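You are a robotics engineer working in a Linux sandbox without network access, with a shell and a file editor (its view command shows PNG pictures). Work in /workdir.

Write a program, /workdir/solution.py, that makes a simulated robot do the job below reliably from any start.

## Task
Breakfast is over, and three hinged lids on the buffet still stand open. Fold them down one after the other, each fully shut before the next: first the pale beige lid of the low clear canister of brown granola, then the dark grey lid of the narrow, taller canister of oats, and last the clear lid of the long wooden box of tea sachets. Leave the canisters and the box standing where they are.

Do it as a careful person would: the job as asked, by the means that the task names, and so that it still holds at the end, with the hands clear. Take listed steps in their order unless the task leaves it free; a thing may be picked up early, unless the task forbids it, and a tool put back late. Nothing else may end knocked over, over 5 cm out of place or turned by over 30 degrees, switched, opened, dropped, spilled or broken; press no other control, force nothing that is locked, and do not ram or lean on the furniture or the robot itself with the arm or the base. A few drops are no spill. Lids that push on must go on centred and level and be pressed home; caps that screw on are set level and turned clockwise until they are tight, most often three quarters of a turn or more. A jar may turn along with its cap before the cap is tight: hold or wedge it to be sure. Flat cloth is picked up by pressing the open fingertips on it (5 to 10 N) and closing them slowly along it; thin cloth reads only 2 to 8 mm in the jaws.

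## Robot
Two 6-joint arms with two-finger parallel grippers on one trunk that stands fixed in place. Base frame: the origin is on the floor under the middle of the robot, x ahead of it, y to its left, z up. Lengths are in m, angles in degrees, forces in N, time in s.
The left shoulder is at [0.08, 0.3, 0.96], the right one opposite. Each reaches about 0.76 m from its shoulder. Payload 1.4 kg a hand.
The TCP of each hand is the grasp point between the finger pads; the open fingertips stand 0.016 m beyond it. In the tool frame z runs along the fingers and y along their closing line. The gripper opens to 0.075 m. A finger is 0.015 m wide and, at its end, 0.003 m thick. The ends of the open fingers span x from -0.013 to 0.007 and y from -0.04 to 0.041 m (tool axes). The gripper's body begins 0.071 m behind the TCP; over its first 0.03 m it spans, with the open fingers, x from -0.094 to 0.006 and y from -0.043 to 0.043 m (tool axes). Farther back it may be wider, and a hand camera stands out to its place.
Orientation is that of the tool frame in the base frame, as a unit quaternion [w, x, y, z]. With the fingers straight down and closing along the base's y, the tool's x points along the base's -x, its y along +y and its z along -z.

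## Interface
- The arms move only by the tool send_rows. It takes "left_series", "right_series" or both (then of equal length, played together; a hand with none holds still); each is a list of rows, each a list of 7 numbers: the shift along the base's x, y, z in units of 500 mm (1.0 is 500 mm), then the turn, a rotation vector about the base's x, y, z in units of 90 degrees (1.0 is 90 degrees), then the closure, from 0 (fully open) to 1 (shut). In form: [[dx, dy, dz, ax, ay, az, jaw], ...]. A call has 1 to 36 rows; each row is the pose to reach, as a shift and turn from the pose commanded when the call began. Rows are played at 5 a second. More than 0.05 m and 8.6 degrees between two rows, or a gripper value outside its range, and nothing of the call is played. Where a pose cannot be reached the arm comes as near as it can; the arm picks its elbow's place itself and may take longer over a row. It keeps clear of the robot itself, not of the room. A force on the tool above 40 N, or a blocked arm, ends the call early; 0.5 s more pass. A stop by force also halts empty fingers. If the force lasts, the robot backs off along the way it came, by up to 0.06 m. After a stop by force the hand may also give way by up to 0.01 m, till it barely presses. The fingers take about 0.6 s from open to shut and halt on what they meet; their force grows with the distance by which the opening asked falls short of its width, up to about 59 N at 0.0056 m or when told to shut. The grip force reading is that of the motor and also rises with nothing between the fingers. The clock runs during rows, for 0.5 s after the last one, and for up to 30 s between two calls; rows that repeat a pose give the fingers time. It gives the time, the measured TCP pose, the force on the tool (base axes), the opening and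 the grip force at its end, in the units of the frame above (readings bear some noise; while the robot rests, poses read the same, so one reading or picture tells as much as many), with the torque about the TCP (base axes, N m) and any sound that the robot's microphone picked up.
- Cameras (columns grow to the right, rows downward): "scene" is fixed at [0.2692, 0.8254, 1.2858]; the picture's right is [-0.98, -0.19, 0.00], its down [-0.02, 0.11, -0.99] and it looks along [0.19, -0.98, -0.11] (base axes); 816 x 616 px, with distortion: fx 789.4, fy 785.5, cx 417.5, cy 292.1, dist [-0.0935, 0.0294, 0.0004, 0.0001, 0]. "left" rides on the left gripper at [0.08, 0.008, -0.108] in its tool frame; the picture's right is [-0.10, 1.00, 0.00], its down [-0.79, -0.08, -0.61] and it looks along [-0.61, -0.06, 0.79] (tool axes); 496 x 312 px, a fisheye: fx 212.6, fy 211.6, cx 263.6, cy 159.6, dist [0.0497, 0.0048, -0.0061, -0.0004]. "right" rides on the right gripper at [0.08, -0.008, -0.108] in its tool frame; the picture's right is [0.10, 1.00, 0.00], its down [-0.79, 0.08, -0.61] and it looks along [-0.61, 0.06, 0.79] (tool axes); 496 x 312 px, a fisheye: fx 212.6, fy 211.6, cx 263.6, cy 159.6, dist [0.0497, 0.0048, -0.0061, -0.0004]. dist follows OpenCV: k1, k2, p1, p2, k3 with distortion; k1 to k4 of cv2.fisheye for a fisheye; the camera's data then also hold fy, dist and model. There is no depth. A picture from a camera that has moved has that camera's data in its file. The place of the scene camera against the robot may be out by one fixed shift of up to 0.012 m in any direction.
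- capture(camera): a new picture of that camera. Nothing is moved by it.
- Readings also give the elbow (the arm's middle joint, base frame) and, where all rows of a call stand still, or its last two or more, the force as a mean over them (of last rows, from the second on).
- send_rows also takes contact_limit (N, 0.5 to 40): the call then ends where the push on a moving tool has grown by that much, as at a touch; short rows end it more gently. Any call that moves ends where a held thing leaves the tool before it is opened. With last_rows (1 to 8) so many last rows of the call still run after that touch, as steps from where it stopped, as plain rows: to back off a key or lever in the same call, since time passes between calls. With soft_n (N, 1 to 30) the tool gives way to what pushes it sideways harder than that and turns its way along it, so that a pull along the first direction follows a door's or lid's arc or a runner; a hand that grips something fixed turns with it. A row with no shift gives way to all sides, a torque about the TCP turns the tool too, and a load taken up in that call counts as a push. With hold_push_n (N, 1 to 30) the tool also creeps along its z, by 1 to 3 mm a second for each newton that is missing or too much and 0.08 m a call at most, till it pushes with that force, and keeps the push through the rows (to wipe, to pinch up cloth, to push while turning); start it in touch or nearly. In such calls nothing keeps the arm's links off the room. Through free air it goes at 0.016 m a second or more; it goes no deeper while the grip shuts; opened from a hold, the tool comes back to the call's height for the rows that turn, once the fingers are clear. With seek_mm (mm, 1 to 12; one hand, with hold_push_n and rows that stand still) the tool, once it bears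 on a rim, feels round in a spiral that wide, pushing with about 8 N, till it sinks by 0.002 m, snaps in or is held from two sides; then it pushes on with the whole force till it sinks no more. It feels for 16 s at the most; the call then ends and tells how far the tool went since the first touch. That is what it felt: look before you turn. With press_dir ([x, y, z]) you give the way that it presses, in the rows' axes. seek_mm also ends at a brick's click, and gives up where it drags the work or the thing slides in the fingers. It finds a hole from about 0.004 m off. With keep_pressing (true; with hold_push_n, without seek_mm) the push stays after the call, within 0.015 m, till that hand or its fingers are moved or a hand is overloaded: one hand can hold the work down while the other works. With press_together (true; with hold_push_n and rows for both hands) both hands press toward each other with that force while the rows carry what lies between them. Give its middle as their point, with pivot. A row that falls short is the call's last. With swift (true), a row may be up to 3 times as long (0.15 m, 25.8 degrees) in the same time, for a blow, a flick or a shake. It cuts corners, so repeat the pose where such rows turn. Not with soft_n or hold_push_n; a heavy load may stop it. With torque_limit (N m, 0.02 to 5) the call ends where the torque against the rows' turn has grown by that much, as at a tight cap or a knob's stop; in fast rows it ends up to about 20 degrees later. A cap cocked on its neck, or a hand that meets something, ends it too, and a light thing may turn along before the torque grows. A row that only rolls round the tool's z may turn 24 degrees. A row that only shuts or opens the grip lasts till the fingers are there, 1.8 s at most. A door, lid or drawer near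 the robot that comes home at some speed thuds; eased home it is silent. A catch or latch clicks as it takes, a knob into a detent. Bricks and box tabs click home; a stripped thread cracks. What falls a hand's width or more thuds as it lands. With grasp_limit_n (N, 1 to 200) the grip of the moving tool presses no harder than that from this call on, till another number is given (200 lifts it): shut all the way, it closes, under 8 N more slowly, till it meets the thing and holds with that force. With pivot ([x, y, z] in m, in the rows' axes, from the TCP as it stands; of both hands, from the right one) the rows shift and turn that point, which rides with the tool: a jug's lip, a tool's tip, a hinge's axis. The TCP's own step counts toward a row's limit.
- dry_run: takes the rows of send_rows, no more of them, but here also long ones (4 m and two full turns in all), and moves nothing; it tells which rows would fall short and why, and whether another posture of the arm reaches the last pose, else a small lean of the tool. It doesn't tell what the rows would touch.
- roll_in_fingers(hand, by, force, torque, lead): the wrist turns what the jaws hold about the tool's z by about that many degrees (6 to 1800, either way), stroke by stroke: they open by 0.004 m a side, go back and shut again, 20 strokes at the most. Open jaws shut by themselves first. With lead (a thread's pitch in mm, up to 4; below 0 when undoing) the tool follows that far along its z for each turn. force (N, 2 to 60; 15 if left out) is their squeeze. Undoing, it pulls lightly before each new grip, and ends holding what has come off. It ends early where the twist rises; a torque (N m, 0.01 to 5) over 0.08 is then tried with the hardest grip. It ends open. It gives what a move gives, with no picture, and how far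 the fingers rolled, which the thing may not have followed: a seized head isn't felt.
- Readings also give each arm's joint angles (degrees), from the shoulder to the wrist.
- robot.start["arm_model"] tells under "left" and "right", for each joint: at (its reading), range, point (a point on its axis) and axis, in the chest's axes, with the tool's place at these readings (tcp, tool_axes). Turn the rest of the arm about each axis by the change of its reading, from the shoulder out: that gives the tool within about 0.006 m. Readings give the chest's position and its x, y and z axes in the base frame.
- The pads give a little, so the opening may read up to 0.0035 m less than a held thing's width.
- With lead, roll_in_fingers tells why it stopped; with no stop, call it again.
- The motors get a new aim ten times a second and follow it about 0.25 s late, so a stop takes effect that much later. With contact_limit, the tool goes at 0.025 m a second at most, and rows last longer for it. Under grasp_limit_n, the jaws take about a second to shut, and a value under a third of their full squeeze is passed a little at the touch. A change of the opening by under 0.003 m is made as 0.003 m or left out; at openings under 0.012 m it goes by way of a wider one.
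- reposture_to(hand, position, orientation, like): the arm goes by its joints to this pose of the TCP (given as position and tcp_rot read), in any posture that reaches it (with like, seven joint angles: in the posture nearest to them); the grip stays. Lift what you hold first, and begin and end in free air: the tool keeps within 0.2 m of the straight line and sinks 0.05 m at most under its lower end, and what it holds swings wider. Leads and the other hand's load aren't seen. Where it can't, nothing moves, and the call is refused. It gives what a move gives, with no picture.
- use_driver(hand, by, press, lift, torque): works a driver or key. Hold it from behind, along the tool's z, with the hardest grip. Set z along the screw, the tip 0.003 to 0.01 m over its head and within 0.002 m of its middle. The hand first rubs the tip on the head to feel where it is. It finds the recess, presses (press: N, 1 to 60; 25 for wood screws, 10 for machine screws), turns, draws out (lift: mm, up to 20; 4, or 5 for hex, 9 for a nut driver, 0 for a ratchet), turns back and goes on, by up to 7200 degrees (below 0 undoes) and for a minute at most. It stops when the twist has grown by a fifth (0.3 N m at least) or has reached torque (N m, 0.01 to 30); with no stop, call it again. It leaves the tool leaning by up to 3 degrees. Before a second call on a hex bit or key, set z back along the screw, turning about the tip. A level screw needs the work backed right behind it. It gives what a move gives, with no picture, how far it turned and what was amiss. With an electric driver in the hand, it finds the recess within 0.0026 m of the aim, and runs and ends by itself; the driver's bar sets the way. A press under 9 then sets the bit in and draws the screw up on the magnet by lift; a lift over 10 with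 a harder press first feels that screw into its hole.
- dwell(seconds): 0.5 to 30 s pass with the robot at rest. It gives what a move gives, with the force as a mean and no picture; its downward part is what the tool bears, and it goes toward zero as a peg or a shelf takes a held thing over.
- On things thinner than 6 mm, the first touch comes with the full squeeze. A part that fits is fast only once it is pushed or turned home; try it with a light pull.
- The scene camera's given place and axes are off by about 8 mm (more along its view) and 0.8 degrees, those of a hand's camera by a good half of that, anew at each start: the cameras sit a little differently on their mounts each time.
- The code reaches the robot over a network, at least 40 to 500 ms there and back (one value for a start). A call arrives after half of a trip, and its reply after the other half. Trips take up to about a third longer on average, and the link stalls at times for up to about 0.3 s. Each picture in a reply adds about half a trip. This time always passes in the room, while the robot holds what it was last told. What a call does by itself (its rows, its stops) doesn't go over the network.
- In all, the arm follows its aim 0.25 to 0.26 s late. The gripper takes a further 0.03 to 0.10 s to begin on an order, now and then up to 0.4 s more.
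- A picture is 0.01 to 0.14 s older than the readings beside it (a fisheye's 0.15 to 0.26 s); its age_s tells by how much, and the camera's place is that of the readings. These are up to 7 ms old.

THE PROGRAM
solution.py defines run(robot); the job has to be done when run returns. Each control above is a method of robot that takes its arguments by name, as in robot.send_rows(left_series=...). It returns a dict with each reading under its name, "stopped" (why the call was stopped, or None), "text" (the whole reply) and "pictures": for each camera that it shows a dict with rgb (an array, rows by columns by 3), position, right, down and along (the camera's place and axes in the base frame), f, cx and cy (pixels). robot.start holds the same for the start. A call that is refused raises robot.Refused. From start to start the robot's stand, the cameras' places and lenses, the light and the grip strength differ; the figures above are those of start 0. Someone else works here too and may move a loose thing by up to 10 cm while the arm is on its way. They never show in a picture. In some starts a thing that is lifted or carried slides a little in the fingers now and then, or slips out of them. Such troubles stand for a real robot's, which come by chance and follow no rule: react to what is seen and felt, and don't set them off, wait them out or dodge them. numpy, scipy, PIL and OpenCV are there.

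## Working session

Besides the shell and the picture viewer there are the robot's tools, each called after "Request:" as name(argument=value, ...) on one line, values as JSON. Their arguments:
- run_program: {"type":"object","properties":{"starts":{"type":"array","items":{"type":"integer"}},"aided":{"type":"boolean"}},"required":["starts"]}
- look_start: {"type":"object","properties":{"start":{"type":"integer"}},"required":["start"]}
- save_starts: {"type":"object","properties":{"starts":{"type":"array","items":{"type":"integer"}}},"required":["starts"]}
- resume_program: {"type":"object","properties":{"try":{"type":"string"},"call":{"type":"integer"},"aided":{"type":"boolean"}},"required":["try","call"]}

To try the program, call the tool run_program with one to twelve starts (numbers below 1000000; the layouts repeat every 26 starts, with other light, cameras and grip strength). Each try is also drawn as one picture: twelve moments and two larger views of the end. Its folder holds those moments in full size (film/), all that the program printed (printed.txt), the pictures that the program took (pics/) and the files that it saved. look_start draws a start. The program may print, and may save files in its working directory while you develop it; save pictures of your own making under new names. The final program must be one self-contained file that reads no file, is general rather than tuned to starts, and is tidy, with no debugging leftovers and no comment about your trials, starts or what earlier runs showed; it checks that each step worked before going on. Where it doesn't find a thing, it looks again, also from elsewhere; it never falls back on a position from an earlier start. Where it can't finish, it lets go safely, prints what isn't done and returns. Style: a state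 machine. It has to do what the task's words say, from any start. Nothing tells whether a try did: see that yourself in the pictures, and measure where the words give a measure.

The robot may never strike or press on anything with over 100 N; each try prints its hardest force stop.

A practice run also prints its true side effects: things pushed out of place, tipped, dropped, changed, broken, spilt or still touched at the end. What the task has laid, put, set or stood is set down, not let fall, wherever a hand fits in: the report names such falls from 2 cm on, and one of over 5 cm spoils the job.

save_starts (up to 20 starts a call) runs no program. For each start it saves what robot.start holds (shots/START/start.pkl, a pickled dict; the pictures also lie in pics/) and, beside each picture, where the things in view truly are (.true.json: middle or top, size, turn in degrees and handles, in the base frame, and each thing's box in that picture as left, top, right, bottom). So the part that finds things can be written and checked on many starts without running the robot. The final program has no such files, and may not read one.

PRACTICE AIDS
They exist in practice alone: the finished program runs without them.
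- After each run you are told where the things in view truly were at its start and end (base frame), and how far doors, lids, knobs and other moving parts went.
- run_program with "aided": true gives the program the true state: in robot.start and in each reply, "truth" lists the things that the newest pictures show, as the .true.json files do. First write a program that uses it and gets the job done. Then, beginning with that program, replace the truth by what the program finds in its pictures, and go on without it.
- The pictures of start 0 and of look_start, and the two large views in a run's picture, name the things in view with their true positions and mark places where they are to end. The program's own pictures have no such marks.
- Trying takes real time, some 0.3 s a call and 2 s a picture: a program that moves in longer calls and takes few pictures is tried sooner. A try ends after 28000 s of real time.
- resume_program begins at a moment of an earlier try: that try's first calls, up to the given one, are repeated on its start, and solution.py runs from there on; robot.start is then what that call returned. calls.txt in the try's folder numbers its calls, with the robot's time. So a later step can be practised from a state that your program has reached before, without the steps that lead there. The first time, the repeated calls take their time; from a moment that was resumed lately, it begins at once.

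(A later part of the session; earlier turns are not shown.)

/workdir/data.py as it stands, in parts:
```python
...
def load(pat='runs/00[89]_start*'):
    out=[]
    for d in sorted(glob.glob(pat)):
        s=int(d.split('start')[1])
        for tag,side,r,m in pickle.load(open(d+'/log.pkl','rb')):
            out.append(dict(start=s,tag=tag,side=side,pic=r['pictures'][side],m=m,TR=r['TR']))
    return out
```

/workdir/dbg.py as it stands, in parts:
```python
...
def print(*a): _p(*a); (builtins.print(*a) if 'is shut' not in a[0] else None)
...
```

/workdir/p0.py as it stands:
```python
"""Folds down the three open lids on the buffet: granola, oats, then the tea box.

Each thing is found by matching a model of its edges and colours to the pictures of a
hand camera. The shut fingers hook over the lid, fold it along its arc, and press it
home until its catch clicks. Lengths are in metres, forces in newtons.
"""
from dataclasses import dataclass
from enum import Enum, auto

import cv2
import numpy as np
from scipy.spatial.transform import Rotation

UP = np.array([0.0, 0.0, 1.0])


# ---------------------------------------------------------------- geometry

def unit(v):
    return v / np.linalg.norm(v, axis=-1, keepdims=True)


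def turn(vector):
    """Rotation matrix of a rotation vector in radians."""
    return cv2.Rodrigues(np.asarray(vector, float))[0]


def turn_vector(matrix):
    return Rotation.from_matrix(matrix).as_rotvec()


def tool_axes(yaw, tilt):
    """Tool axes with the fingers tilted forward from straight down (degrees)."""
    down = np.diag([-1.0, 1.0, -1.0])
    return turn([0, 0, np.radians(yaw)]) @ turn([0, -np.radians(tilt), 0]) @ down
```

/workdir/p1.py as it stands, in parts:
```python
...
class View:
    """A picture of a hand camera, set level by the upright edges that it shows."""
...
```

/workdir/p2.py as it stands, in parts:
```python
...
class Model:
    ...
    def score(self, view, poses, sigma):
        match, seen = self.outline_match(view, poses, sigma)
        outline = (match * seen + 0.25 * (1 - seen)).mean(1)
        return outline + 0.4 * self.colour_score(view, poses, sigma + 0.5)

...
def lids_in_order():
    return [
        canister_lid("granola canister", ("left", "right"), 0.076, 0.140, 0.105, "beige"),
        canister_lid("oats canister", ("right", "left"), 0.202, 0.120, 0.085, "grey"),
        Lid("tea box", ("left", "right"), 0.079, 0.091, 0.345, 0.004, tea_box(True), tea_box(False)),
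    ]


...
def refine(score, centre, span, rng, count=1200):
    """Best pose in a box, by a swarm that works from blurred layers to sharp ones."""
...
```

```bash
cd /workdir && cut -c1-260 runs/011_start1/out.txt | sed -n 30,110p; ls runs/011_start1 runs/011_start1/film
```

```text
    l t 39.6 cmd [0.446 0.086 0.983] tilt 21 err [11. -6. 22.] tip [0.459 0.079 0.988] F [0.71, -0.07, 4.64] None [] gran=1.5 oats=70.0 tea =65.0
    lean [-0.8 -0.1  0. ] slack [ 0. -1.  1.]
PROBE gpress 6 score 0.57 inset 20 aside 2 height -1 | read inset 23 z -1 | tilt read 26 true 27 cam z 88 F [0.71, -0.07, 4.64] dq [29. 27. 66. 60. 90.  0.] False
    l t 41.5 cmd [0.442 0.088 0.976] tilt 19 err [15. -8. 26.] tip [0.458 0.079 0.985] F [1.15, -0.63, 6.33] None ['heard: click'] gran=-0.0 oats=70.0 tea =65.0
    l t 42.8 cmd [0.438 0.09  0.968] tilt 17 err [ 19. -10.  32.] tip [0.458 0.079 0.984] F [1.61, -0.83, 8.65] None [] gran=-0.0 oats=70.0 tea =65.0
    l t 44.0 cmd [0.433 0.093 0.961] tilt 15 err [ 24. -13.  39.] tip [0.458 0.079 0.984] F [2.31, -0.91, 11.26] None [] gran=-0.0 oats=70.0 tea =65.0
    lean [-0.8 -0.1  0. ] slack [ 0. -1.  1.]
PROBE gpress 12 score 0.51 inset 22 aside 0 height -4 | read inset 22 z -5 | tilt read 25 true 26 cam z 86 F [2.31, -0.91, 11.26] dq [29. 27. 67. 60. 90.  0.] True
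    l t 45.9 cmd [0.429 0.095 0.955] tilt 13 err [ 28. -15.  45.] tip [0.458 0.079 0.983] F [0.99, -0.47, 12.13] None [] gran=-0.0 oats=70.0 tea =65.0
    l t 47.1 cmd [0.424 0.098 0.948] tilt 12 err [ 32. -17.  51.] tip [0.457 0.08  0.983] F [-0.36, 0.02, 12.91] None [] gran=-0.0 oats=70.0 tea =65.0
    l t 48.4 cmd [0.419 0.1   0.942] tilt 10 err [ 36. -20.  57.] tip [0.457 0.08  0.982] F [0.28, 0.05, 14.72] None [] gran=-0.0 oats=70.0 tea =65.0
    lean [-1.1 -0.5  0. ] slack [ 1. -2.  2.]
PROBE gpress 18 score 0.51 inset 22 aside 1 height -4 | read inset 20 z -6 | tilt read 25 true 26 cam z 86 F [0.28, 0.05, 14.72] dq [29. 28. 67. 61. 90.  0.] True
    l t 50.3 cmd [0.415 0.103 0.936] tilt 8 err [ 41. -22.  63.] tip [0.456 0.08  0.982] F [0.82, -0.23, 17.53] None [] gran=-0.0 oats=70.0 tea =65.0
    l t 51.5 cmd [0.41  0.106 0.93 ] tilt 6 err [ 45. -25.  68.] tip [0.456 0.08  0.982] F [-0.93, 0.65, 17.77] None [] gran=-0.0 oats=70.0 tea =65.0
    l t 52.7 cmd [0.405 0.109 0.924] tilt 4 err [ 50. -27.  72.] tip [0.455 0.081 0.98 ] F [-1.78, 0.8, 19.03] None [] gran=-0.0 oats=70.0 tea =65.0
    lean [-1.4 -1.1  0. ] slack [ 1. -2.  3.]
PROBE gpress 24 score 0.50 inset 22 aside 0 height -4 | read inset 19 z -9 | tilt read 24 true 26 cam z 86 F [-1.78, 0.8, 19.03] dq [29. 28. 67. 61. 90.  0.] True
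    l t 54.6 cmd [0.4   0.111 0.919] tilt 2 err [ 54. -30.  77.] tip [0.455 0.081 0.979] F [0.35, -0.05, 21.95] None [] gran=-0.0 oats=70.0 tea =65.0
    l t 55.8 cmd [0.395 0.114 0.914] tilt 0 err [ 60. -33.  79.] tip [0.455 0.081 0.976] F [0.28, 0.04, 22.75] None [] gran=-0.0 oats=70.0 tea =65.0
    l t 57.1 cmd [0.389 0.117 0.909] tilt 1 err [ 65. -36.  82.] tip [0.454 0.081 0.974] F [0.15, -0.37, 24.08] None [] gran=-0.0 oats=70.0 tea =65.0
    lean [-1.8 -1.8  0. ] slack [ 3. -3.  5.]
PROBE gpress 30 score 0.50 inset 22 aside 0 height -5 | read inset 18 z -14 | tilt read 24 true 26 cam z 86 F [0.15, -0.37, 24.08] dq [29. 28. 67. 61. 90.  0.] True
    l t 60.1 cmd [0.457 0.078 1.001] tilt 26 err [0. 1. 1.] tip [0.458 0.078 0.986] F [-0.2, 0.89, 1.75] None [] gran=-0.0 oats=70.0 tea =65.0
gcheck
    l t 61.8 cmd [0.44  0.088 1.081] tilt 26 err [-0.  2.  1.] tip [0.441 0.088 1.065] F [-6.09, 3.51, -4.78] None [] gran=-0.0 oats=70.0 tea =65.0
    lean [-0.7 -0.4  0. ] slack [ 1. -1.  2.]
     track 0.85 [ 0.583  0.068  0.979 -3.489  0.86 ] shift [ 2. -0.  1.]
gwithdraw
    l t 66.0 cmd [0.28 0.23 1.22] tilt 52 err [ 2. -1.  3.] tip [0.29  0.226 1.209] F [0.06, -1.97, 3.46] None [] gran=-0.0 oats=70.0 tea =65.0
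The lid of the granola canister is shut.
ofind
    r t 67.7 cmd [ 0.28 -0.23  1.22] tilt 66 err [-1.  0.  0.] tip [ 0.29  -0.226  1.208] F [-0.12, 1.2, 3.04] None [] gran=-0.0 oats=70.0 tea =65.0
    lean [-3.3  0.2  0. ] slack [ 0.  1. -4.]
     search 0.90 [ 0.648 -0.072  1.098 -1.743 71.211] shift [ -2. -72.  -4.]
oinspect
    r t 71.5 cmd [ 0.429 -0.144  1.249] tilt 55 err [ 1. -2.  2.] tip [ 0.439 -0.142  1.232] F [-2.37, -1.44, -5.27] None [] gran=-0.0 oats=70.0 tea =65.0
    lean [-3.   0.4  0. ] slack [-0. -1. -4.]
     search 0.81 [ 0.642 -0.069  1.099 -1.608 69.948] shift [-7.  3.  1.]
oapproach
    r t 75.8 cmd [ 0.557 -0.096  1.28 ] tilt 92 err [-4. -1.  7.] tip [ 0.568 -0.091  1.277] F [0.13, 0.75, 2.48] None [] gran=-0.0 oats=70.0 tea =65.0
    lean [-3.9 -0.1  0. ] slack [-0.  5. -4.]
     track 0.77 [ 0.643 -0.055  1.103  3.392 69.948] shift [ 1. 14.  4.]
     track 0.76 [ 0.643 -0.055  1.103  3.092 69.948] shift [ 1. 14.  4.]
ofold
    r t 80.9 cmd [ 0.641 -0.055  1.285] tilt 94 err [-1. -2.  5.] tip [ 0.655 -0.045  1.281] F [-7.9, -3.15, -6.06] None [] gran=-0.0 oats=70.0 tea =65.0
    r t 87.9 cmd [ 0.536 -0.069  1.132] tilt 48 err [ 2. -2.  7.] tip [ 0.544 -0.062  1.12 ] F [3.04, 1.02, 3.57] None [] gran=-0.0 oats=2.4 tea =65.0
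ocheck
    r t 89.7 cmd [ 0.5   -0.086  1.195] tilt 54 err [ 3. -0. -4.] tip [ 0.51  -0.077  1.171] F [3.16, 0.99, 2.37] None [] gran=-0.0 oats=2.5 tea =65.0
    lean [-2.9  0.4  0. ] slack [-0. -1. -4.]
     track 0.84 [ 0.639 -0.065  1.103 -1.222  2.077] shift [ -4. -10.  -0.]
opress
    r t 93.8 cmd [ 0.529 -0.066  1.13 ] tilt 54 err [5. 1. 9.] tip [ 0.542 -0.061  1.119] F [6.96, 2.99, 6.3] None [] gran=-0.0 oats=2.4 tea =65.0
    r t 96.4 cmd [ 0.523 -0.067  1.13 ] tilt 54 err [6. 1. 9.] tip [ 0.537 -0.063  1.12 ] F [5.81, 2.37, 5.69] None [] gran=-0.0 oats=2.4 tea =65.0
    lean [-3.2  0.2  0. ] slack [-0. -1. -4.]
PROBE opress 0 score 0.64 inset 25 aside -2 height 5 | read inset 22 z 5 | tilt read 56 true 54 cam z 29 F [5.81, 2.37, 5.69] dq [26. 22. 57. 45. 90. -0.] False
    r t 98.6 cmd [ 0.519 -0.071  1.106] tilt 49 err [ 9.  4. 31.] tip [ 0.536 -0.064  1.118] F [-2.2, -1.57, 1.37] None [] gran=-0.0 oats=2.1 tea =65.0
    r t 100.0 cmd [ 0.513 -0.074  1.09 ] tilt 46 err [15.  6. 46.] tip [ 0.536 -0.065  1.116] F [0.86, 0.57, 6.37] None [] gran=-0.0 oats=1.9 tea =65.0
    lean [-2.9 -0.   0. ] slack [ 0. -1. -4.]
PROBE opress 6 score 0.65 inset 20 aside -3 height 5 | read inset 22 z 2 | tilt read 55 true 54 cam z 30 F [0.86, 0.57, 6.37] dq [26. 22. 57. 45. 90.  0.] False
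    r t 102.0 cmd [ 0.507 -0.077  1.075] tilt 42 err [21.  9. 59.] tip [ 0.535 -0.064  1.115] F [1.05, 0.84, 8.5] None [] gran=-0.0 oats=1.6 tea =65.0
    r t 103.4 cmd [ 0.5   -0.08   1.061] tilt 39 err [25. 12. 70.] tip [ 0.532 -0.066  1.111] F [-3.78, -2.05, 5.68] None ['heard: click'] gran=-0.0 oats=-0.0 tea =65.0
    r t 104.9 cmd [ 0.492 -0.084  1.047] tilt 35 err [32. 15. 82.] tip [ 0.532 -0.066  1.109] F [-0.93, -0.63, 9.84] None [] gran=-0.0 oats=-0.0 tea =65.0
    lean [-2.6 -0.5  0. ] slack [ 0. -1. -2.]
PROBE opress 12 score 0.58 inset 19 aside -6 height 2 | read inset 18 z -5 | tilt read 54 true 53 cam z 31 F [-0.93, -0.63, 9.84] dq [26. 22. 57. 47. 90. -0.] True
    r t 106.8 cmd [ 0.484 -0.088  1.034] tilt 32 err [41. 19. 94.] tip [ 0.533 -0.066  1.109] F [-1.12, -0.77, 11.13] None [] gran=-0.0 oats=-0.0 tea =65.0
    r t 108.2 cmd [ 0.476 -0.092  1.022] tilt 29 err [ 48.  23. 105.] tip [ 0.532 -0.066  1.108] F [-1.07, -0.51, 13.57] None [] gran=-0.0 oats=-0.0 tea =65.0
    r t 109.7 cmd [ 0.467 -0.097  1.011] tilt 25 err [ 56.  27. 114.] tip [ 0.531 -0.067  1.105] F [-1.23, -0.69, 15.43] None [] gran=-0.0 oats=-0.0 tea =65.0
    lean [-2.4 -1.2  0. ] slack [ 0. -1. -0.]
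PROBE opress 18 score 0.59 inset 19 aside -6 height 2 | read inset 17 z -10 | tilt read 53 true 53 cam z 31 F [-1.23, -0.69, 15.43] dq [26. 23. 57. 47. 90. -0.] True
    r t 111.7 cmd [ 0.458 -0.101  1.   ] tilt 22 err [ 64.  32. 124.] tip [ 0.529 -0.067  1.104] F [0.2, 0.04, 18.92] None [] gran=-0.0 oats=-0.0 tea =65.0
    r t 113.1 cmd [ 0.449 -0.106  0.99 ] tilt 18 err [ 73.  36. 131.] tip [ 0.53  -0.067  1.101] F [0.74, 0.46, 20.82] None [] gran=-0.0 oats=-0.0 tea =65.0
    r t 114.6 cmd [ 0.439 -0.111  0.981] tilt 15 err [ 81.  40. 137.] tip [ 0.528 -0.068  1.098] F [0.65, 0.71, 22.47] None [] gran=-0.0 oats=-0.0 tea =65.0
    lean [-1.9 -2.   0. ] slack [ 1. -1.  2.]
PROBE opress 24 score 0.56 inset 15 aside -9 height 2 | read inset 14 z -17 | tilt read 51 true 52 cam z 32 F [0.65, 0.71, 22.47] dq [26. 23. 58. 48. 90. -0.] True
    r t 116.5 cmd [ 0.43  -0.115  0.973] tilt 11 err [ 91.  44. 144.] tip [ 0.527 -0.069  1.097] F [-1.39, -0.79, 21.77] None [] gran=-0.0 oats=-0.0 tea =65.0
    r t 118.5 cmd [ 0.42  -0.12   0.965] tilt 8 err [110.  53. 172.] tip [ 0.538 -0.064  1.118] F [-1.26, -0.54, 24.15] stopped in row 4 (right hand): the arm was blocked (hand on something outside); the commanded pose is now the measured one [] gran=-0.0 oats
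SETBACK a move ended early (stopped in row 4 (right hand): the arm was blocked (hand on something outside); the commanded pose is now the measured one)
orecover
    r t 119.9 cmd [ 0.5   -0.082  1.18 ] tilt 56 err [ -6.  -4. -30.] tip [ 0.5   -0.083  1.13 ] F [2.34, 0.94, -0.25] None [] gran=-0.0 oats=-0.0 tea =65.0
    r t 121.3 cmd [ 0.5   -0.082  1.18 ] tilt 56 err [-2. -1.  1.] tip [ 0.506 -0.08   1.162] F [1.67, 0.28, 0.38] None [] gran=-0.0 oats=-0.0 tea =65.0
runs/011_start1:
calls.txt
film
film.png
log.pkl
out.txt
pics
printed.txt
solution.py

runs/011_start1/film:
00_0s.png
01_13s.png
02_36s.png
03_47s.png
04_60s.png
05_81s.png
06_94s.png
07_113s.png
08_129s.png
09_147s.png
10_187s.png
11_205s.png
```

```bash
cd /workdir && cut -c1-260 runs/011_start21/out.txt | sed -n 60,130p
```

```text
The lid of the granola canister is shut.
ofind
    r t 64.5 cmd [ 0.28 -0.23  1.22] tilt 66 err [ 0. -0. -0.] tip [ 0.291 -0.227  1.207] F [-0.29, 0.49, 2.93] None [] gran=-0.0 oats=70.0 tea =65.0
    lean [ 1.8 -2.8  0. ] slack [-1. -1.  8.]
     search 0.89 [ 0.593 -0.014  1.093 -0.655 71.026] shift [-57. -14.  -9.]
oinspect
    r t 68.3 cmd [ 0.388 -0.107  1.251] tilt 53 err [ 1. -1.  0.] tip [ 0.396 -0.105  1.244] F [-1.27, -1.68, -4.17] None [] gran=-0.0 oats=70.0 tea =65.0
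    lean [ 1.8 -1.7  0. ] slack [0. 0. 6.]
     search 0.89 [ 0.587 -0.014  1.098  0.596 70.381] shift [-6. -0.  5.]
oapproach
    r t 72.1 cmd [ 0.507 -0.051  1.267] tilt 84 err [-3. -1.  6.] tip [ 0.517 -0.044  1.27 ] F [-1.02, -0.05, 1.42] None [] gran=-0.0 oats=70.0 tea =65.0
    lean [ 1.8 -1.9  0. ] slack [-2. -2.  6.]
     track 0.64 [ 0.591 -0.016  1.092  0.556 70.381] shift [ 5. -2. -6.]
     track 0.65 [ 0.587 -0.02   1.091 -1.458 70.381] shift [ 0. -5. -8.]
ofold
    r t 76.8 cmd [ 0.588 -0.009  1.259] tilt 84 err [-4.  0.  7.] tip [ 0.595 -0.003  1.264] F [-4.61, -2.07, -4.11] None [] gran=-0.0 oats=70.0 tea =65.0
    r t 83.5 cmd [ 0.483 -0.018  1.11 ] tilt 42 err [ 3.  1. 15.] tip [ 0.49  -0.016  1.115] F [-0.9, -0.8, 1.36] None [] gran=-0.0 oats=2.4 tea =65.0
ocheck
    r t 85.2 cmd [ 0.452 -0.038  1.177] tilt 48 err [ 4.  1. -6.] tip [ 0.46  -0.034  1.161] F [0.22, -0.9, -1.87] None [] gran=-0.0 oats=2.6 tea =65.0
    lean [ 1.9 -1.5  0. ] slack [1. 1. 6.]
     track 0.91 [ 0.589 -0.013  1.103  2.073  2.371] shift [ 3.  7. 12.]
opress
    r t 89.1 cmd [ 0.48  -0.021  1.12 ] tilt 48 err [4. 3. 4.] tip [ 0.49  -0.013  1.114] F [5.92, 4.26, 6.0] None [] gran=-0.0 oats=2.5 tea =65.0
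    r t 91.7 cmd [ 0.476 -0.024  1.12 ] tilt 48 err [3. 3. 4.] tip [ 0.486 -0.016  1.114] F [5.43, 3.98, 5.85] None [] gran=-0.0 oats=2.4 tea =65.0
    lean [ 1.8 -1.6  0. ] slack [1. 1. 6.]
PROBE opress 0 score 0.64 inset 13 aside -2 height 3 | read inset 21 z 1 | tilt read 49 true 52 cam z 34 F [5.43, 3.98, 5.85] dq [34. 23. 55. 53. 90. -0.] False
    r t 93.8 cmd [ 0.47  -0.028  1.096] tilt 43 err [ 9.  6. 27.] tip [ 0.485 -0.016  1.113] F [-1.72, -1.02, 2.19] None [] gran=-0.0 oats=2.2 tea =65.0
    r t 95.2 cmd [ 0.464 -0.031  1.083] tilt 40 err [14. 10. 39.] tip [ 0.486 -0.016  1.112] F [1.73, 1.34, 7.28] None [] gran=-0.0 oats=2.0 tea =65.0
    lean [ 2.1 -1.7  0. ] slack [1. 1. 6.]
PROBE opress 6 score 0.63 inset 14 aside -2 height 2 | read inset 21 z -2 | tilt read 49 true 52 cam z 33 F [1.73, 1.34, 7.28] dq [34. 23. 55. 53. 90. -0.] False
    r t 97.1 cmd [ 0.459 -0.035  1.07 ] tilt 37 err [19. 13. 51.] tip [ 0.485 -0.016  1.111] F [-1.04, -0.68, 5.25] None [] gran=-0.0 oats=1.8 tea =65.0
    r t 98.5 cmd [ 0.453 -0.039  1.058] tilt 34 err [23. 16. 60.] tip [ 0.483 -0.018  1.107] F [-1.42, -1.1, 6.66] None ['heard: click'] gran=-0.0 oats=-0.0 tea =65.0
    r t 99.8 cmd [ 0.447 -0.043  1.046] tilt 31 err [30. 20. 70.] tip [ 0.483 -0.018  1.106] F [0.35, 0.17, 10.11] None [] gran=-0.0 oats=-0.0 tea =65.0
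    lean [ 2.5 -2.1  0. ] slack [1. 1. 8.]
PROBE opress 12 score 0.59 inset 10 aside -3 height -2 | read inset 19 z -8 | tilt read 48 true 51 cam z 31 F [0.35, 0.17, 10.11] dq [34. 23. 56. 54. 90. -0.] True
    r t 101.8 cmd [ 0.44  -0.047  1.035] tilt 28 err [36. 25. 81.] tip [ 0.483 -0.018  1.105] F [0.61, 0.84, 12.3] None [] gran=-0.0 oats=-0.0 tea =65.0
    r t 103.2 cmd [ 0.433 -0.052  1.025] tilt 25 err [43. 30. 90.] tip [ 0.483 -0.017  1.105] F [0.46, 0.24, 13.96] None [] gran=-0.0 oats=-0.0 tea =65.0
    r t 104.5 cmd [ 0.426 -0.057  1.015] tilt 21 err [ 50.  34. 100.] tip [ 0.482 -0.018  1.104] F [-1.22, -0.4, 14.45] None [] gran=-0.0 oats=-0.0 tea =65.0
    lean [ 2.9 -2.2  0. ] slack [1. 1. 9.]
PROBE opress 18 score 0.58 inset 11 aside -3 height -2 | read inset 18 z -10 | tilt read 47 true 51 cam z 31 F [-1.22, -0.4, 14.45] dq [34. 23. 55. 54. 89. -0.] True
    r t 106.5 cmd [ 0.419 -0.062  1.006] tilt 18 err [ 57.  39. 106.] tip [ 0.482 -0.018  1.101] F [0.24, 0.41, 17.88] None [] gran=-0.0 oats=-0.0 tea =65.0
    r t 107.8 cmd [ 0.411 -0.067  0.997] tilt 15 err [ 64.  44. 114.] tip [ 0.481 -0.018  1.101] F [1.25, 1.13, 20.13] None [] gran=-0.0 oats=-0.0 tea =65.0
    r t 109.2 cmd [ 0.403 -0.072  0.989] tilt 12 err [ 73.  49. 117.] tip [ 0.482 -0.018  1.096] F [0.56, 1.03, 20.24] None [] gran=-0.0 oats=-0.0 tea =65.0
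    lean [ 3.7 -3.2  0. ] slack [ 2.  2. 12.]
PROBE opress 24 score 0.56 inset 19 aside -1 height -4 | read inset 18 z -18 | tilt read 46 true 51 cam z 29 F [0.56, 1.03, 20.24] dq [34. 24. 56. 54. 89. -0.] True
    r t 111.1 cmd [ 0.395 -0.077  0.982] tilt 9 err [ 78.  53. 124.] tip [ 0.48  -0.019  1.095] F [-2.83, -1.47, 19.1] None [] gran=-0.0 oats=-0.0 tea =65.0
    r t 112.5 cmd [ 0.387 -0.083  0.976] tilt 6 err [ 87.  59. 130.] tip [ 0.48  -0.019  1.095] F [-0.62, -0.31, 22.75] None [] gran=-0.0 oats=-0.0 tea =65.0
    r t 114.4 cmd [ 0.379 -0.088  0.97 ] tilt 3 err [101.  70. 153.] tip [ 0.487 -0.013  1.112] F [0.02, 0.67, 26.17] stopped in row 4 (right hand): the arm was blocked (hand on something outside); the commanded pose is now the measured one [] gran=-0.0 oats=-
SETBACK a move ended early (stopped in row 4 (right hand): the arm was blocked (hand on something outside); the commanded pose is now the measured one)
orecover
    r t 115.8 cmd [ 0.455 -0.036  1.168] tilt 50 err [ -5.  -4. -24.] tip [ 0.456 -0.035  1.134] F [-0.23, -0.03, -2.18] None [] gran=-0.0 oats=-0.0 tea =65.0
oinspect
    r t 117.8 cmd [ 0.382 -0.11   1.254] tilt 55 err [ -6.  -3. -20.] tip [ 0.383 -0.109  1.224] F [-0.69, 0.22, -2.76] None [] gran=-0.0 oats=-0.0 tea =65.0
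    lean [ 1.9 -1.6  0. ] slack [1. 1. 6.]
     search 0.44 [ 0.516 -0.056  1.067 15.089 30.843] shift [-74. -44. -36.]
     search 0.82 [ 0.588 -0.018  1.102 -0.36  -0.278] shift [-1. -5. -1.]
ocheck
    r t 122.3 cmd [ 0.449 -0.041  1.187] tilt 50 err [-10. -10. -21.] tip [ 0.445 -0.048  1.156] F [-4.94, -3.09, -6.81] None [] gran=-0.0 oats=-0.0 tea =65.0
    r t 123.5 cmd [ 0.449 -0.041  1.187] tilt 50 err [2. 2. 2.] tip [ 0.458 -0.034  1.179] F [-1.8, -2.09, -2.98] None [] gran=-0.0 oats=-0.0 tea =65.0
    lean [ 1.9 -1.7  0. ] slack [1. 1. 6.]
     track 0.89 [ 0.585 -0.014  1.105  2.139 -0.088] shift [-3.  4.  3.]
owithdraw
    r t 127.4 cmd [ 0.28 -0.23  1.22] tilt 52 err [5. 5. 6.] tip [ 0.294 -0.222  1.217] F [0.08, 1.61, 3.59] None [] gran=-0.0 oats=-0.0 tea =65.0
The lid of the oats canister is shut.
tfind
    l t 128.6 cmd [0.28 0.23 1.22] tilt 47 err [-1.  1. -0.] tip [0.279 0.234 1.193] F [-1.37, -0.83, -5.49] None [] gran=-0.0 oats=-0.0 tea =65.0
    lean [2.2 4.6 0. ] slack [ -3.   1. -12.]
     search 0.71 [ 0.734  0.123  0.961 -0.546 69.846] shift [ 84. 123. -18.]
tinspect
    l t 133.8 cmd [0.535 0.209 1.132] tilt 41 err [-2.  2.  6.] tip [0.536 0.211 1.109] F [-2.81, 0.72, -2.19] None [] gran=-0.0 oats=-0.0 tea =65.0
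    lean [1.6 5.4 0. ] slack [ -5.   1. -13.]
```

```bash
cd /workdir && cut -c1-260 runs/011_start1/out.txt | sed -n 110,135p; python3 -c "
import pickle
L=pickle.load(open('runs/011_start1/log.pkl','rb'))
for e in L:
    T=e['TR']
    print(e['tag'], [(k[:12], T[k].get('middle') or T[k].get('top') or T[k].get('pivot')) for k in T if 'oats' in k.lower()])
print(L[-1]['TR'].keys())
"; cat runs/011_start1/printed.txt | head -40
```

```text
    r t 121.3 cmd [ 0.5   -0.082  1.18 ] tilt 56 err [-2. -1.  1.] tip [ 0.506 -0.08   1.162] F [1.67, 0.28, 0.38] None [] gran=-0.0 oats=-0.0 tea =65.0
oinspect
    r t 123.4 cmd [ 0.421 -0.14   1.254] tilt 55 err [-4. -1. 11.] tip [ 0.426 -0.138  1.246] F [-1.49, 0.35, -0.46] None [] gran=-0.0 oats=-0.0 tea =65.0
    lean [-3.1  0.1  0. ] slack [-0. -1. -4.]
     search 0.47 [ 0.578 -0.094  1.062 13.288 33.384] shift [-61. -29. -41.]
     search 0.75 [ 0.634 -0.072  1.109  1.28  -1.943] shift [-6. -7.  6.]
ofind
    r t 128.7 cmd [ 0.28 -0.23  1.22] tilt 52 err [-1.  1. 12.] tip [ 0.287 -0.227  1.213] F [-0.42, 2.3, 2.0] None [] gran=-0.0 oats=-0.0 tea =65.0
    r t 130.7 cmd [ 0.28 -0.3   1.25] tilt 72 err [-3.  0.  6.] tip [ 0.288 -0.293  1.24 ] F [1.36, 2.71, -4.29] None [] gran=-0.0 oats=-0.0 tea =65.0
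    lean [-0.7 -1.5  0. ] slack [-1.  0.  2.]
     search 0.48 [  0.65    0.378   1.05  -25.375  90.255] shift [  0. 378. -52.]
ofind
    r t 134.5 cmd [ 0.3  -0.14  1.25] tilt 62 err [-3. -0.  8.] tip [ 0.307 -0.139  1.246] F [1.03, -2.15, -4.7] None [] gran=-0.0 oats=-0.0 tea =65.0
    lean [-4.5  0.3  0. ] slack [ 0.  0. -3.]
     search 0.51 [ 0.566 -0.307  1.019 10.381 63.4  ] shift [ -84. -307.  -83.]
ofind
    r t 138.1 cmd [ 0.28 -0.28  1.22] tilt 66 err [-4. -1.  8.] tip [ 0.288 -0.282  1.213] F [-0.95, 1.73, 1.92] None [] gran=-0.0 oats=-0.0 tea =65.0
    lean [-3.7  1.4  0. ] slack [ 0.  1. -2.]
     search 0.47 [ 0.415 -0.184  1.024  7.492 51.991] shift [-235. -184.  -78.]
ofind
    r t 141.9 cmd [ 0.28 -0.23  1.22] tilt 52 err [-4.  0.  8.] tip [ 0.285 -0.226  1.21 ] F [-1.06, 1.88, -4.15] None [] gran=-0.0 oats=-0.0 tea =65.0
    l t 143.5 cmd [0.28 0.23 1.22] tilt 66 err [1. 0. 3.] tip [0.293 0.226 1.211] F [-0.47, -1.78, 2.83] None [] gran=-0.0 oats=-0.0 tea =65.0
    lean [-2.5  0.   0. ] slack [0. 1. 2.]
     search 0.52 [  0.908  -0.299   1.072  -7.873 118.214] shift [ 258. -299.  -30.]
ofind
    l t 146.7 cmd [0.28 0.3  1.25] tilt 72 err [1. 0. 1.] tip [0.292 0.294 1.242] F [1.09, -2.04, -3.49] None [] gran=-0.0 oats=-0.0 tea =65.0
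gfind [('oats caniste', [0.643, -0.06, 1.102]), ('oats caniste', None)]
ginspect [('oats caniste', [0.643, -0.06, 1.102]), ('oats caniste', None)]
gapproach [('oats caniste', [0.643, -0.06, 1.102]), ('oats caniste', None)]
gcheck [('oats caniste', [0.643, -0.06, 1.102]), ('oats caniste', None)]
gpress0 [('oats caniste', [0.643, -0.06, 1.102]), ('oats caniste', None)]
gpress6 [('oats caniste', [0.643, -0.06, 1.102]), ('oats caniste', None)]
gpress12 [('oats caniste', [0.643, -0.06, 1.102]), ('oats caniste', None)]
gpress18 [('oats caniste', [0.643, -0.06, 1.102]), ('oats caniste', None)]
gpress24 [('oats caniste', [0.643, -0.06, 1.102]), ('oats caniste', None)]
gpress30 [('oats caniste', [0.643, -0.06, 1.102]), ('oats caniste', None)]
gcheck [('oats caniste', [0.643, -0.06, 1.102]), ('oats caniste', None)]
ofind [('oats caniste', [0.643, -0.06, 1.102]), ('oats caniste', None)]
oinspect [('oats caniste', [0.643, -0.06, 1.102]), ('oats caniste', None)]
oapproach [('oats caniste', [0.643, -0.06, 1.102]), ('oats caniste', None)]
ocheck [('oats caniste', [0.643, -0.06, 1.102]), ('oats caniste', None)]
opress0 [('oats caniste', [0.643, -0.06, 1.102]), ('oats caniste', None)]
opress6 [('oats caniste', [0.643, -0.06, 1.102]), ('oats caniste', None)]
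opress12 [('oats caniste', [0.643, -0.06, 1.102]), ('oats caniste', None)]
opress18 [('oats caniste', [0.643, -0.06, 1.102]), ('oats caniste', None)]
opress24 [('oats caniste', [0.643, -0.06, 1.102]), ('oats caniste', None)]
oinspect [('oats caniste', [0.643, -0.06, 1.102]), ('oats caniste', None)]
ofind [('oats caniste', [0.643, -0.06, 1.102]), ('oats caniste', None)]
ofind [('oats caniste', [0.643, -0.06, 1.102]), ('oats caniste', None)]
ofind [('oats caniste', [0.643, -0.06, 1.102]), ('oats caniste', None)]
ofind [('oats caniste', [0.643, -0.06, 1.102]), ('oats caniste', None)]
ofind [('oats caniste', [0.643, -0.06, 1.102]), ('oats caniste', None)]
oinspect [('oats caniste', [0.643, -0.06, 1.102]), ('oats caniste', None)]
ofind [('oats caniste', [0.643, -0.06, 1.102]), ('oats caniste', None)]
oinspect [('oats caniste', [0.643, -0.06, 1.102]), ('oats caniste', None)]
ofind [('oats caniste', [0.643, -0.06, 1.102]), ('oats caniste', None)]
oinspect [('oats caniste', [0.685, -0.081, 1.103]), ('oats caniste', None)]
ofind [('oats caniste', [0.678, -0.08, 1.102]), ('oats caniste', None)]
ofind [('oats caniste', [0.678, -0.08, 1.102]), ('oats caniste', None)]
ofind [('oats caniste', [0.678, -0.08, 1.102]), ('oats caniste', None)]
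ofind [('oats caniste', [0.678, -0.08, 1.102]), ('oats caniste', None)]
dict_keys(['granola canister lid', 'oats canister lid', 'tea box lid', 'napkin wad', 'napkin holder', 'serving board', 'cheese slice', 'granola canister', 'oats canister', 'pineapple slice', 'sugar sachet', 'tea sachet', 'tea bag', 'tea box', 'sugar box', 'lid', 'ground coffee jar lid'])
Stopped at the oats canister: it was not found.
Not shut: the lid of the oats canister, the lid of the tea box.
RA 
FI 137 IN 126 AP 85 85 FO CH 76 PR CH 85 WI 
FI 90 IN 81 AP 77 76 FO CH 84 PR !a move ended early (stopped in row 4 (right hand): the arm was blocked (hand on something outside); the commanded pose is now the measured one) RE IN 47 75 
FI 48 
FI 51 
FI 47 
FI 52 
FI 59 IN 51 49 
FI 56 IN 60 62 
FI 57 IN 51 51 
FI 45 
FI 47 
FI 52 
FI 49 
FI GI
```

```bash
cd /workdir && cut -c1-260 runs/011_start21/out.txt | sed -n 130,160p
```

```text
    lean [1.6 5.4 0. ] slack [ -5.   1. -13.]
     search 0.97 [ 0.719  0.134  0.983 -0.438 63.434] shift [-15.  11.  22.]
tapproach
    l t 138.3 cmd [0.625 0.251 1.13 ] tilt 72 err [ 1. -2. -6.] tip [0.634 0.25  1.099] F [6.0, -0.61, 2.9] None [] gran=-0.0 oats=-0.0 tea =65.0
    lean [1.3 5.7 0. ] slack [  2.  -0. -15.]
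     track 0.70 [ 0.708  0.129  0.987  0.054 63.434] shift [-10.  -5.   4.]
     track 0.70 [ 0.708  0.129  0.987 -0.087 63.434] shift [-10.  -5.   4.]
tfold
    l t 143.3 cmd [0.697 0.241 1.134] tilt 68 err [-1.  3.  7.] tip [0.71  0.243 1.115] F [-3.81, 1.27, -1.67] None [] gran=-0.0 oats=-0.0 tea =65.0
    l t 148.3 cmd [0.634 0.243 1.021] tilt 42 err [-1.  1.  4.] tip [0.64  0.243 0.994] F [7.55, -0.58, 4.81] None [] gran=-0.0 oats=-0.0 tea =2.5
tcheck
    l t 149.9 cmd [0.6   0.246 1.089] tilt 44 err [ 1.  2. -4.] tip [0.609 0.247 1.054] F [1.59, 0.08, 0.7] None [] gran=-0.0 oats=-0.0 tea =2.6
    lean [1.1 6.  0. ] slack [ -5.   1. -14.]
     track 1.01 [ 0.721  0.135  0.984 -0.365  2.211] shift [12.  6. -3.]
tpress
    l t 153.3 cmd [0.651 0.248 1.015] tilt 44 err [-20.   1.  41.] tip [0.632 0.249 1.025] F None None ["left hand out of reach, approached as far as the arm can: row 8 (row 8: the arm can't take that pose from this posture; short by 0.008 m and 0.0 degrees)"]
SETBACK a move ended early (out of reach)
trecover
    l t 154.7 cmd [0.604 0.251 1.085] tilt 44 err [  4.  -1. -11.] tip [0.608 0.25  1.044] F [3.71, -0.48, 1.06] None [] gran=-0.0 oats=-0.0 tea =2.6
tinspect
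    l t 156.5 cmd [0.516 0.22  1.15 ] tilt 43 err [ 6.  1. -9.] tip [0.523 0.22  1.11 ] F [0.68, 0.56, -0.95] None [] gran=-0.0 oats=-0.0 tea =2.6
    lean [1.7 5.2 0. ] slack [ -4.   1. -13.]
     search 0.96 [ 0.717  0.123  0.976 -0.803 30.295] shift [ -4. -12.  -9.]
tapproach
    l t 160.3 cmd [0.576 0.244 1.088] tilt 56 err [ 3. -4. -7.] tip [0.584 0.24  1.053] F [6.38, -1.18, 2.71] None [] gran=-0.0 oats=-0.0 tea =2.6
    lean [1.4 5.5 0. ] slack [ -2.   0. -14.]
     track 0.49 [ 0.715  0.125  0.979 -0.235 30.295] shift [-2.  2.  3.]
     track 0.49 [ 0.715  0.128  0.979 -0.295 30.295] shift [-2.  5.  3.]
tfold
    l t 164.8 cmd [0.66  0.239 1.092] tilt 56 err [ 2. -1.  2.] tip [0.67  0.238 1.066] F [-8.8, 1.1, -4.78] None [] gran=-0.0 oats=-0.0 tea =2.6
    l t 169.6 cmd [0.644 0.241 1.012] tilt 42 err [ 6. -0. 14.] tip [0.655 0.24  0.995] F [6.33, -0.23, 6.26] None [] gran=-0.0 oats=-0.0 tea =2.4
```

View /workdir/runs/011_start1/film.png

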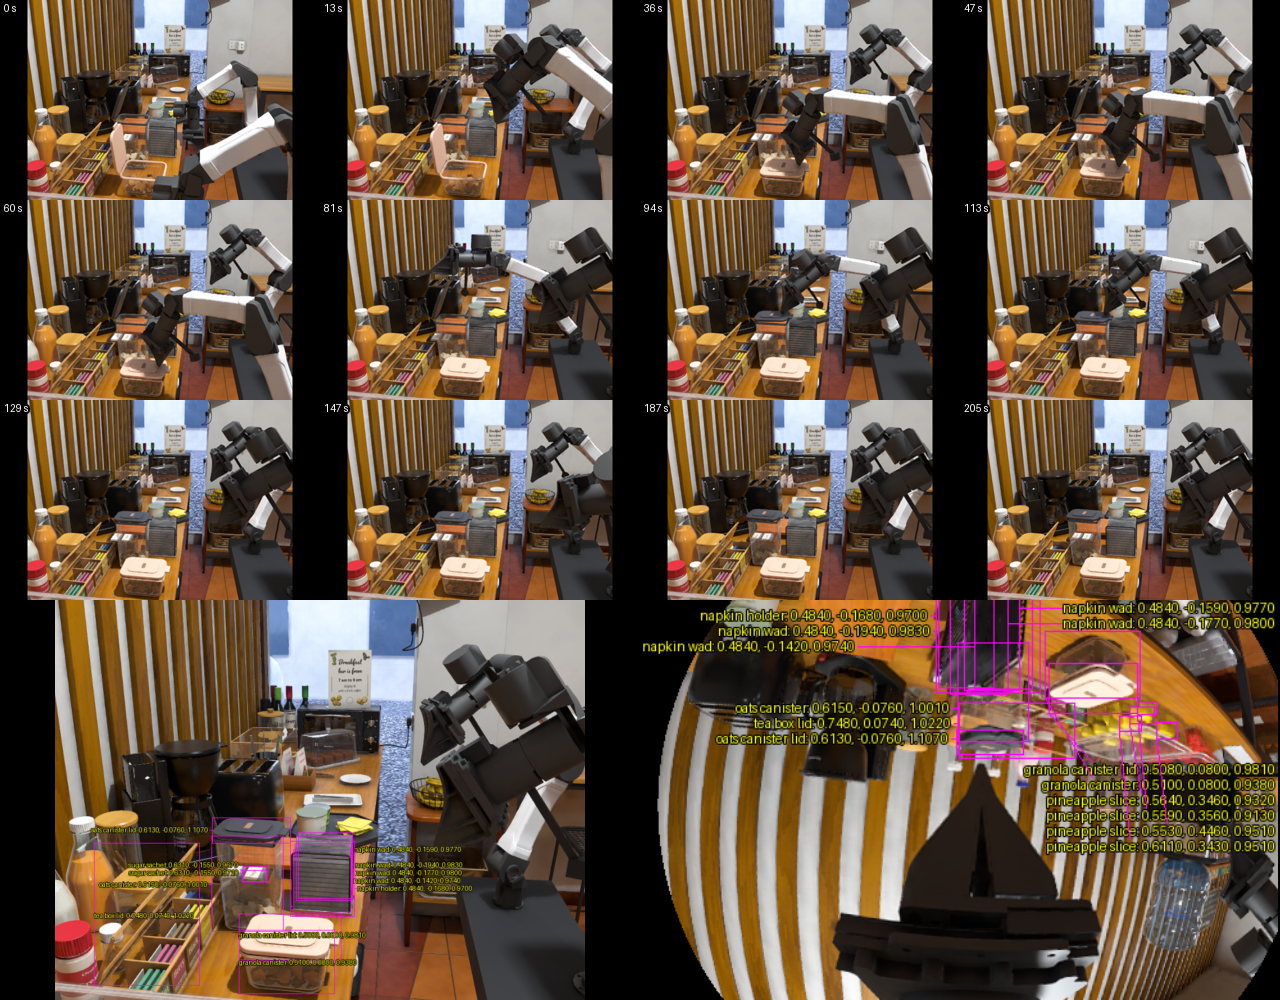

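```bash
cd /workdir && cut -c1-230 runs/011_start1/out.txt | sed -n 135,175p
```

```text
    l t 146.7 cmd [0.28 0.3  1.25] tilt 72 err [1. 0. 1.] tip [0.292 0.294 1.242] F [1.09, -2.04, -3.49] None [] gran=-0.0 oats=-0.0 tea =65.0
    lean [-1.4  1.4  0. ] slack [ 1.  1. -1.]
     search 0.59 [ 0.412 -0.204  1.17  21.051 76.761] shift [-238. -204.   68.]
oinspect
    l t 151.7 cmd [ 0.265 -0.044  1.286] tilt 65 err [2. 1. 4.] tip [ 0.274 -0.052  1.277] F [-0.76, 3.22, -6.8] None [] gran=-0.0 oats=-0.0 tea =65.0
    lean [-1.4  1.8  0. ] slack [1. 0. 1.]
     search 0.51 [ 0.392 -0.284  1.155 27.543 88.849] shift [-20. -80. -15.]
     search 0.49 [ 0.367 -0.134  1.198 10.589  7.76 ] shift [-45.  70.  28.]
ofind
    l t 157.5 cmd [0.28 0.23 1.22] tilt 52 err [ 4. -1.  5.] tip [0.293 0.227 1.211] F [0.23, -2.11, 2.86] None [] gran=-0.0 oats=-0.0 tea =65.0
    l t 159.3 cmd [0.3  0.14 1.25] tilt 62 err [ 2. -1.  2.] tip [0.313 0.138 1.239] F [0.52, 2.57, -5.08] None [] gran=-0.0 oats=-0.0 tea =65.0
    lean [-3.  -0.5  0. ] slack [-0.  0.  2.]
     search 0.56 [ 0.394 -0.397  1.166 17.948 85.697] shift [-256. -397.   64.]
oinspect
    l t 164.2 cmd [ 0.27  -0.212  1.245] tilt 75 err [4. 6. 3.] tip [ 0.279 -0.218  1.24 ] F [-1.32, 4.19, -3.41] None [] gran=-0.0 oats=-0.0 tea =65.0
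    lean [-1.1  1.9  0. ] slack [1. 1. 1.]
     search 0.60 [ 0.406 -0.363  1.14  32.606 88.921] shift [ 12.  34. -25.]
     search 0.62 [ 0.406 -0.539  1.129  7.585 -2.   ] shift [  12. -142.  -36.]
ofind
    l t 171.1 cmd [0.28 0.23 1.22] tilt 52 err [ 5. -1.  2.] tip [0.294 0.228 1.207] F [0.76, -0.43, -0.77] None [] gran=-0.0 oats=-0.0 tea =65.0
    l t 173.3 cmd [0.28 0.28 1.22] tilt 66 err [1. 0. 2.] tip [0.294 0.283 1.21 ] F [0.62, 1.4, 1.93] None [] gran=-0.0 oats=-0.0 tea =65.0
    lean [-2.8 -1.4  0. ] slack [-0.  1.  3.]
     search 0.57 [  0.868  -0.273   1.079 -10.489 123.71 ] shift [ 218. -273.  -23.]
oinspect
    l t 179.6 cmd [ 0.649 -0.136  1.105] tilt 89 err [-0.  1. 17.] tip [ 0.661 -0.143  1.118] F [-1.92, 0.75, 1.56] None [] gran=-0.0 oats=-0.0 tea =64.9
    lean [-2.5  1.7  0. ] slack [2. 3. 0.]
     search 0.51 [  0.986  -0.3     1.139 -22.921 122.   ] shift [119. -26.  60.]
     search 0.51 [  0.819  -0.295   1.059 -33.483  -2.   ] shift [-48. -22. -20.]
ofind
    l t 187.1 cmd [0.28 0.23 1.22] tilt 52 err [ 4. -2.  0.] tip [0.294 0.229 1.205] F [-0.41, -1.39, -3.27] None [] gran=-0.0 oats=-0.0 tea =64.9
    r t 188.7 cmd [ 0.28 -0.23  1.22] tilt 66 err [-6. -1.  9.] tip [ 0.286 -0.226  1.214] F [0.22, 0.22, 3.03] None [] gran=-0.0 oats=-0.0 tea =64.9
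    lean [-3.2  0.1  0. ] slack [ 0.  1. -3.]
     search 0.45 [ 0.5   -0.333  1.042 13.198 48.688] shift [-150. -333.  -60.]
ofind
    r t 192.2 cmd [ 0.28 -0.3   1.25] tilt 72 err [-2. -1.  5.] tip [ 0.289 -0.293  1.24 ] F [0.73, 1.69, -3.06] None [] gran=-0.0 oats=-0.0 tea =64.9
    lean [-0.8 -1.5  0. ] slack [-1.  0.  2.]
     search 0.47 [ 0.683 -0.455  1.046 -1.346 43.758] shift [  33. -455.  -56.]
ofind
    r t 196.1 cmd [ 0.3  -0.14  1.25] tilt 62 err [-4. -1.  8.] tip [ 0.306 -0.139  1.247] F [1.01, -2.48, -5.53] None [] gran=-0.0 oats=-0.0 tea =64.9
    lean [-4.5  0.3  0. ] slack [ 0.  1. -3.]
     search 0.52 [ 0.56  -0.303  1.024  9.541 61.361] shift [ -90. -303.  -78.]
```

```bash
cd /workdir && cat > a1.py <<'EOF'
import pickle,glob,sys
exec(open('p0.py').read()+open('p1.py').read()+open('p2.py').read()+open('p3.py').read())
np.set_printoptions(precision=2,suppress=True,linewidth=220)
def view_of(e):
    m=e['m'];s=e['side'];w,x,y,z=m[s+'_tcp_rot']
    return View(e['pic'],np.array(m[s+'_position']),Rotation.from_quat([x,y,z,w]).as_matrix(),e['white'])
if __name__=='__main__':
  tea=lids_in_order()[2]; rng=np.random.default_rng(0)
  A=np.r_[0,2.5,np.arange(6,125,6)]; print(' '*32,A)
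  for f in sorted(glob.glob('runs/0[01]*/log.pkl')):
    L=pickle.load(open(f,'rb'))
    for e in L:
        if e.get('tag')=='tinspect' and e.get('fits'):
            v=view_of(e); p=np.array(e['fits'][0][1]) if np.ndim(e['fits'][0][1]) else np.array(e['fits'][0][0])
            now=e['TR']['tea box lid'].get('now')
            if abs(p[4])<3: p[3:]=np.degrees(p[3:])
            r=[refine(lambda P,s:tea.standing.score(v,P,s),np.r_[p[:4],a],np.array([.012,.012,.012,2,2.5]),rng,200)[0] for a in A]
            print(f[5:17],now,'%.0f'%p[4],(np.array(r)*100).astype(int))
EOF
OMP_NUM_THREADS=1 timeout 550 python3 a1.py
```

```text
                                 [  0.    2.5   6.   12.   18.   24.   30.   36.   42.   48.   54.   60.   66.   72.   78.   84.   90.   96.  102.  108.  114.  120. ]Traceback (most recent call last):
  File "/workdir/a1.py", line 13, in <module>
    if e.get('tag')=='tinspect' and e.get('fits'):
       ^^^^^
AttributeError: 'tuple' object has no attribute 'get'
```

```bash
cd /workdir && sed -i "s/if e.get('tag')=='tinspect'/if isinstance(e,dict) and e.get('tag')=='tinspect'/" a1.py && OMP_NUM_THREADS=1 timeout 550 python3 a1.py
```

```text
                                 [  0.    2.5   6.   12.   18.   24.   30.   36.   42.   48.   54.   60.   66.   72.   78.   84.   90.   96.  102.  108.  114.  120. ]
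010_start1/l 65.0 63 [88 87 84 85 85 85 81 71 78 81 82 95 94 90 82 75 80 77 80 81 81 81]
010_start1/l -0.0 27 [95 95 91 90 82 89 89 76 79 79 79 77 78 77 77 77 74 73 75 75 75 76]
010_start21/ 65.0 64 [89 88 87 88 83 88 88 83 80 84 86 95 96 90 83 82 82 82 82 84 84 84]
010_start3/l 65.0 63 [86 86 83 83 80 83 86 81 75 78 80 91 92 85 78 76 76 76 77 77 79 79]
011_start21/ 65.0 63 [89 88 88 89 84 89 89 82 80 83 86 96 96 90 82 83 82 83 82 83 83 84]
011_start21/ 2.6 30 [94 94 93 90 84 91 95 89 78 80 82 81 84 84 83 82 83 83 85 86 84 85]
011_start21/ 2.6 31 [97 97 95 91 89 92 99 93 82 82 84 85 85 85 85 86 85 85 85 85 86 87]
011_start21/ 2.6 31 [95 95 94 91 88 91 98 92 82 82 83 85 86 86 84 84 84 84 83 85 86 86]
011_start21/ 2.6 31 [96 96 95 91 86 91 96 90 80 81 83 84 86 86 84 83 83 83 85 85 86 86]
011_start21/ 2.6 30 [95 96 95 91 86 93 97 89 80 81 84 84 85 86 84 83 84 84 85 85 86 86]
011_start21/ 2.6 30 [97 97 96 92 87 93 97 91 81 80 83 82 85 85 83 83 84 85 86 86 86 86]
```

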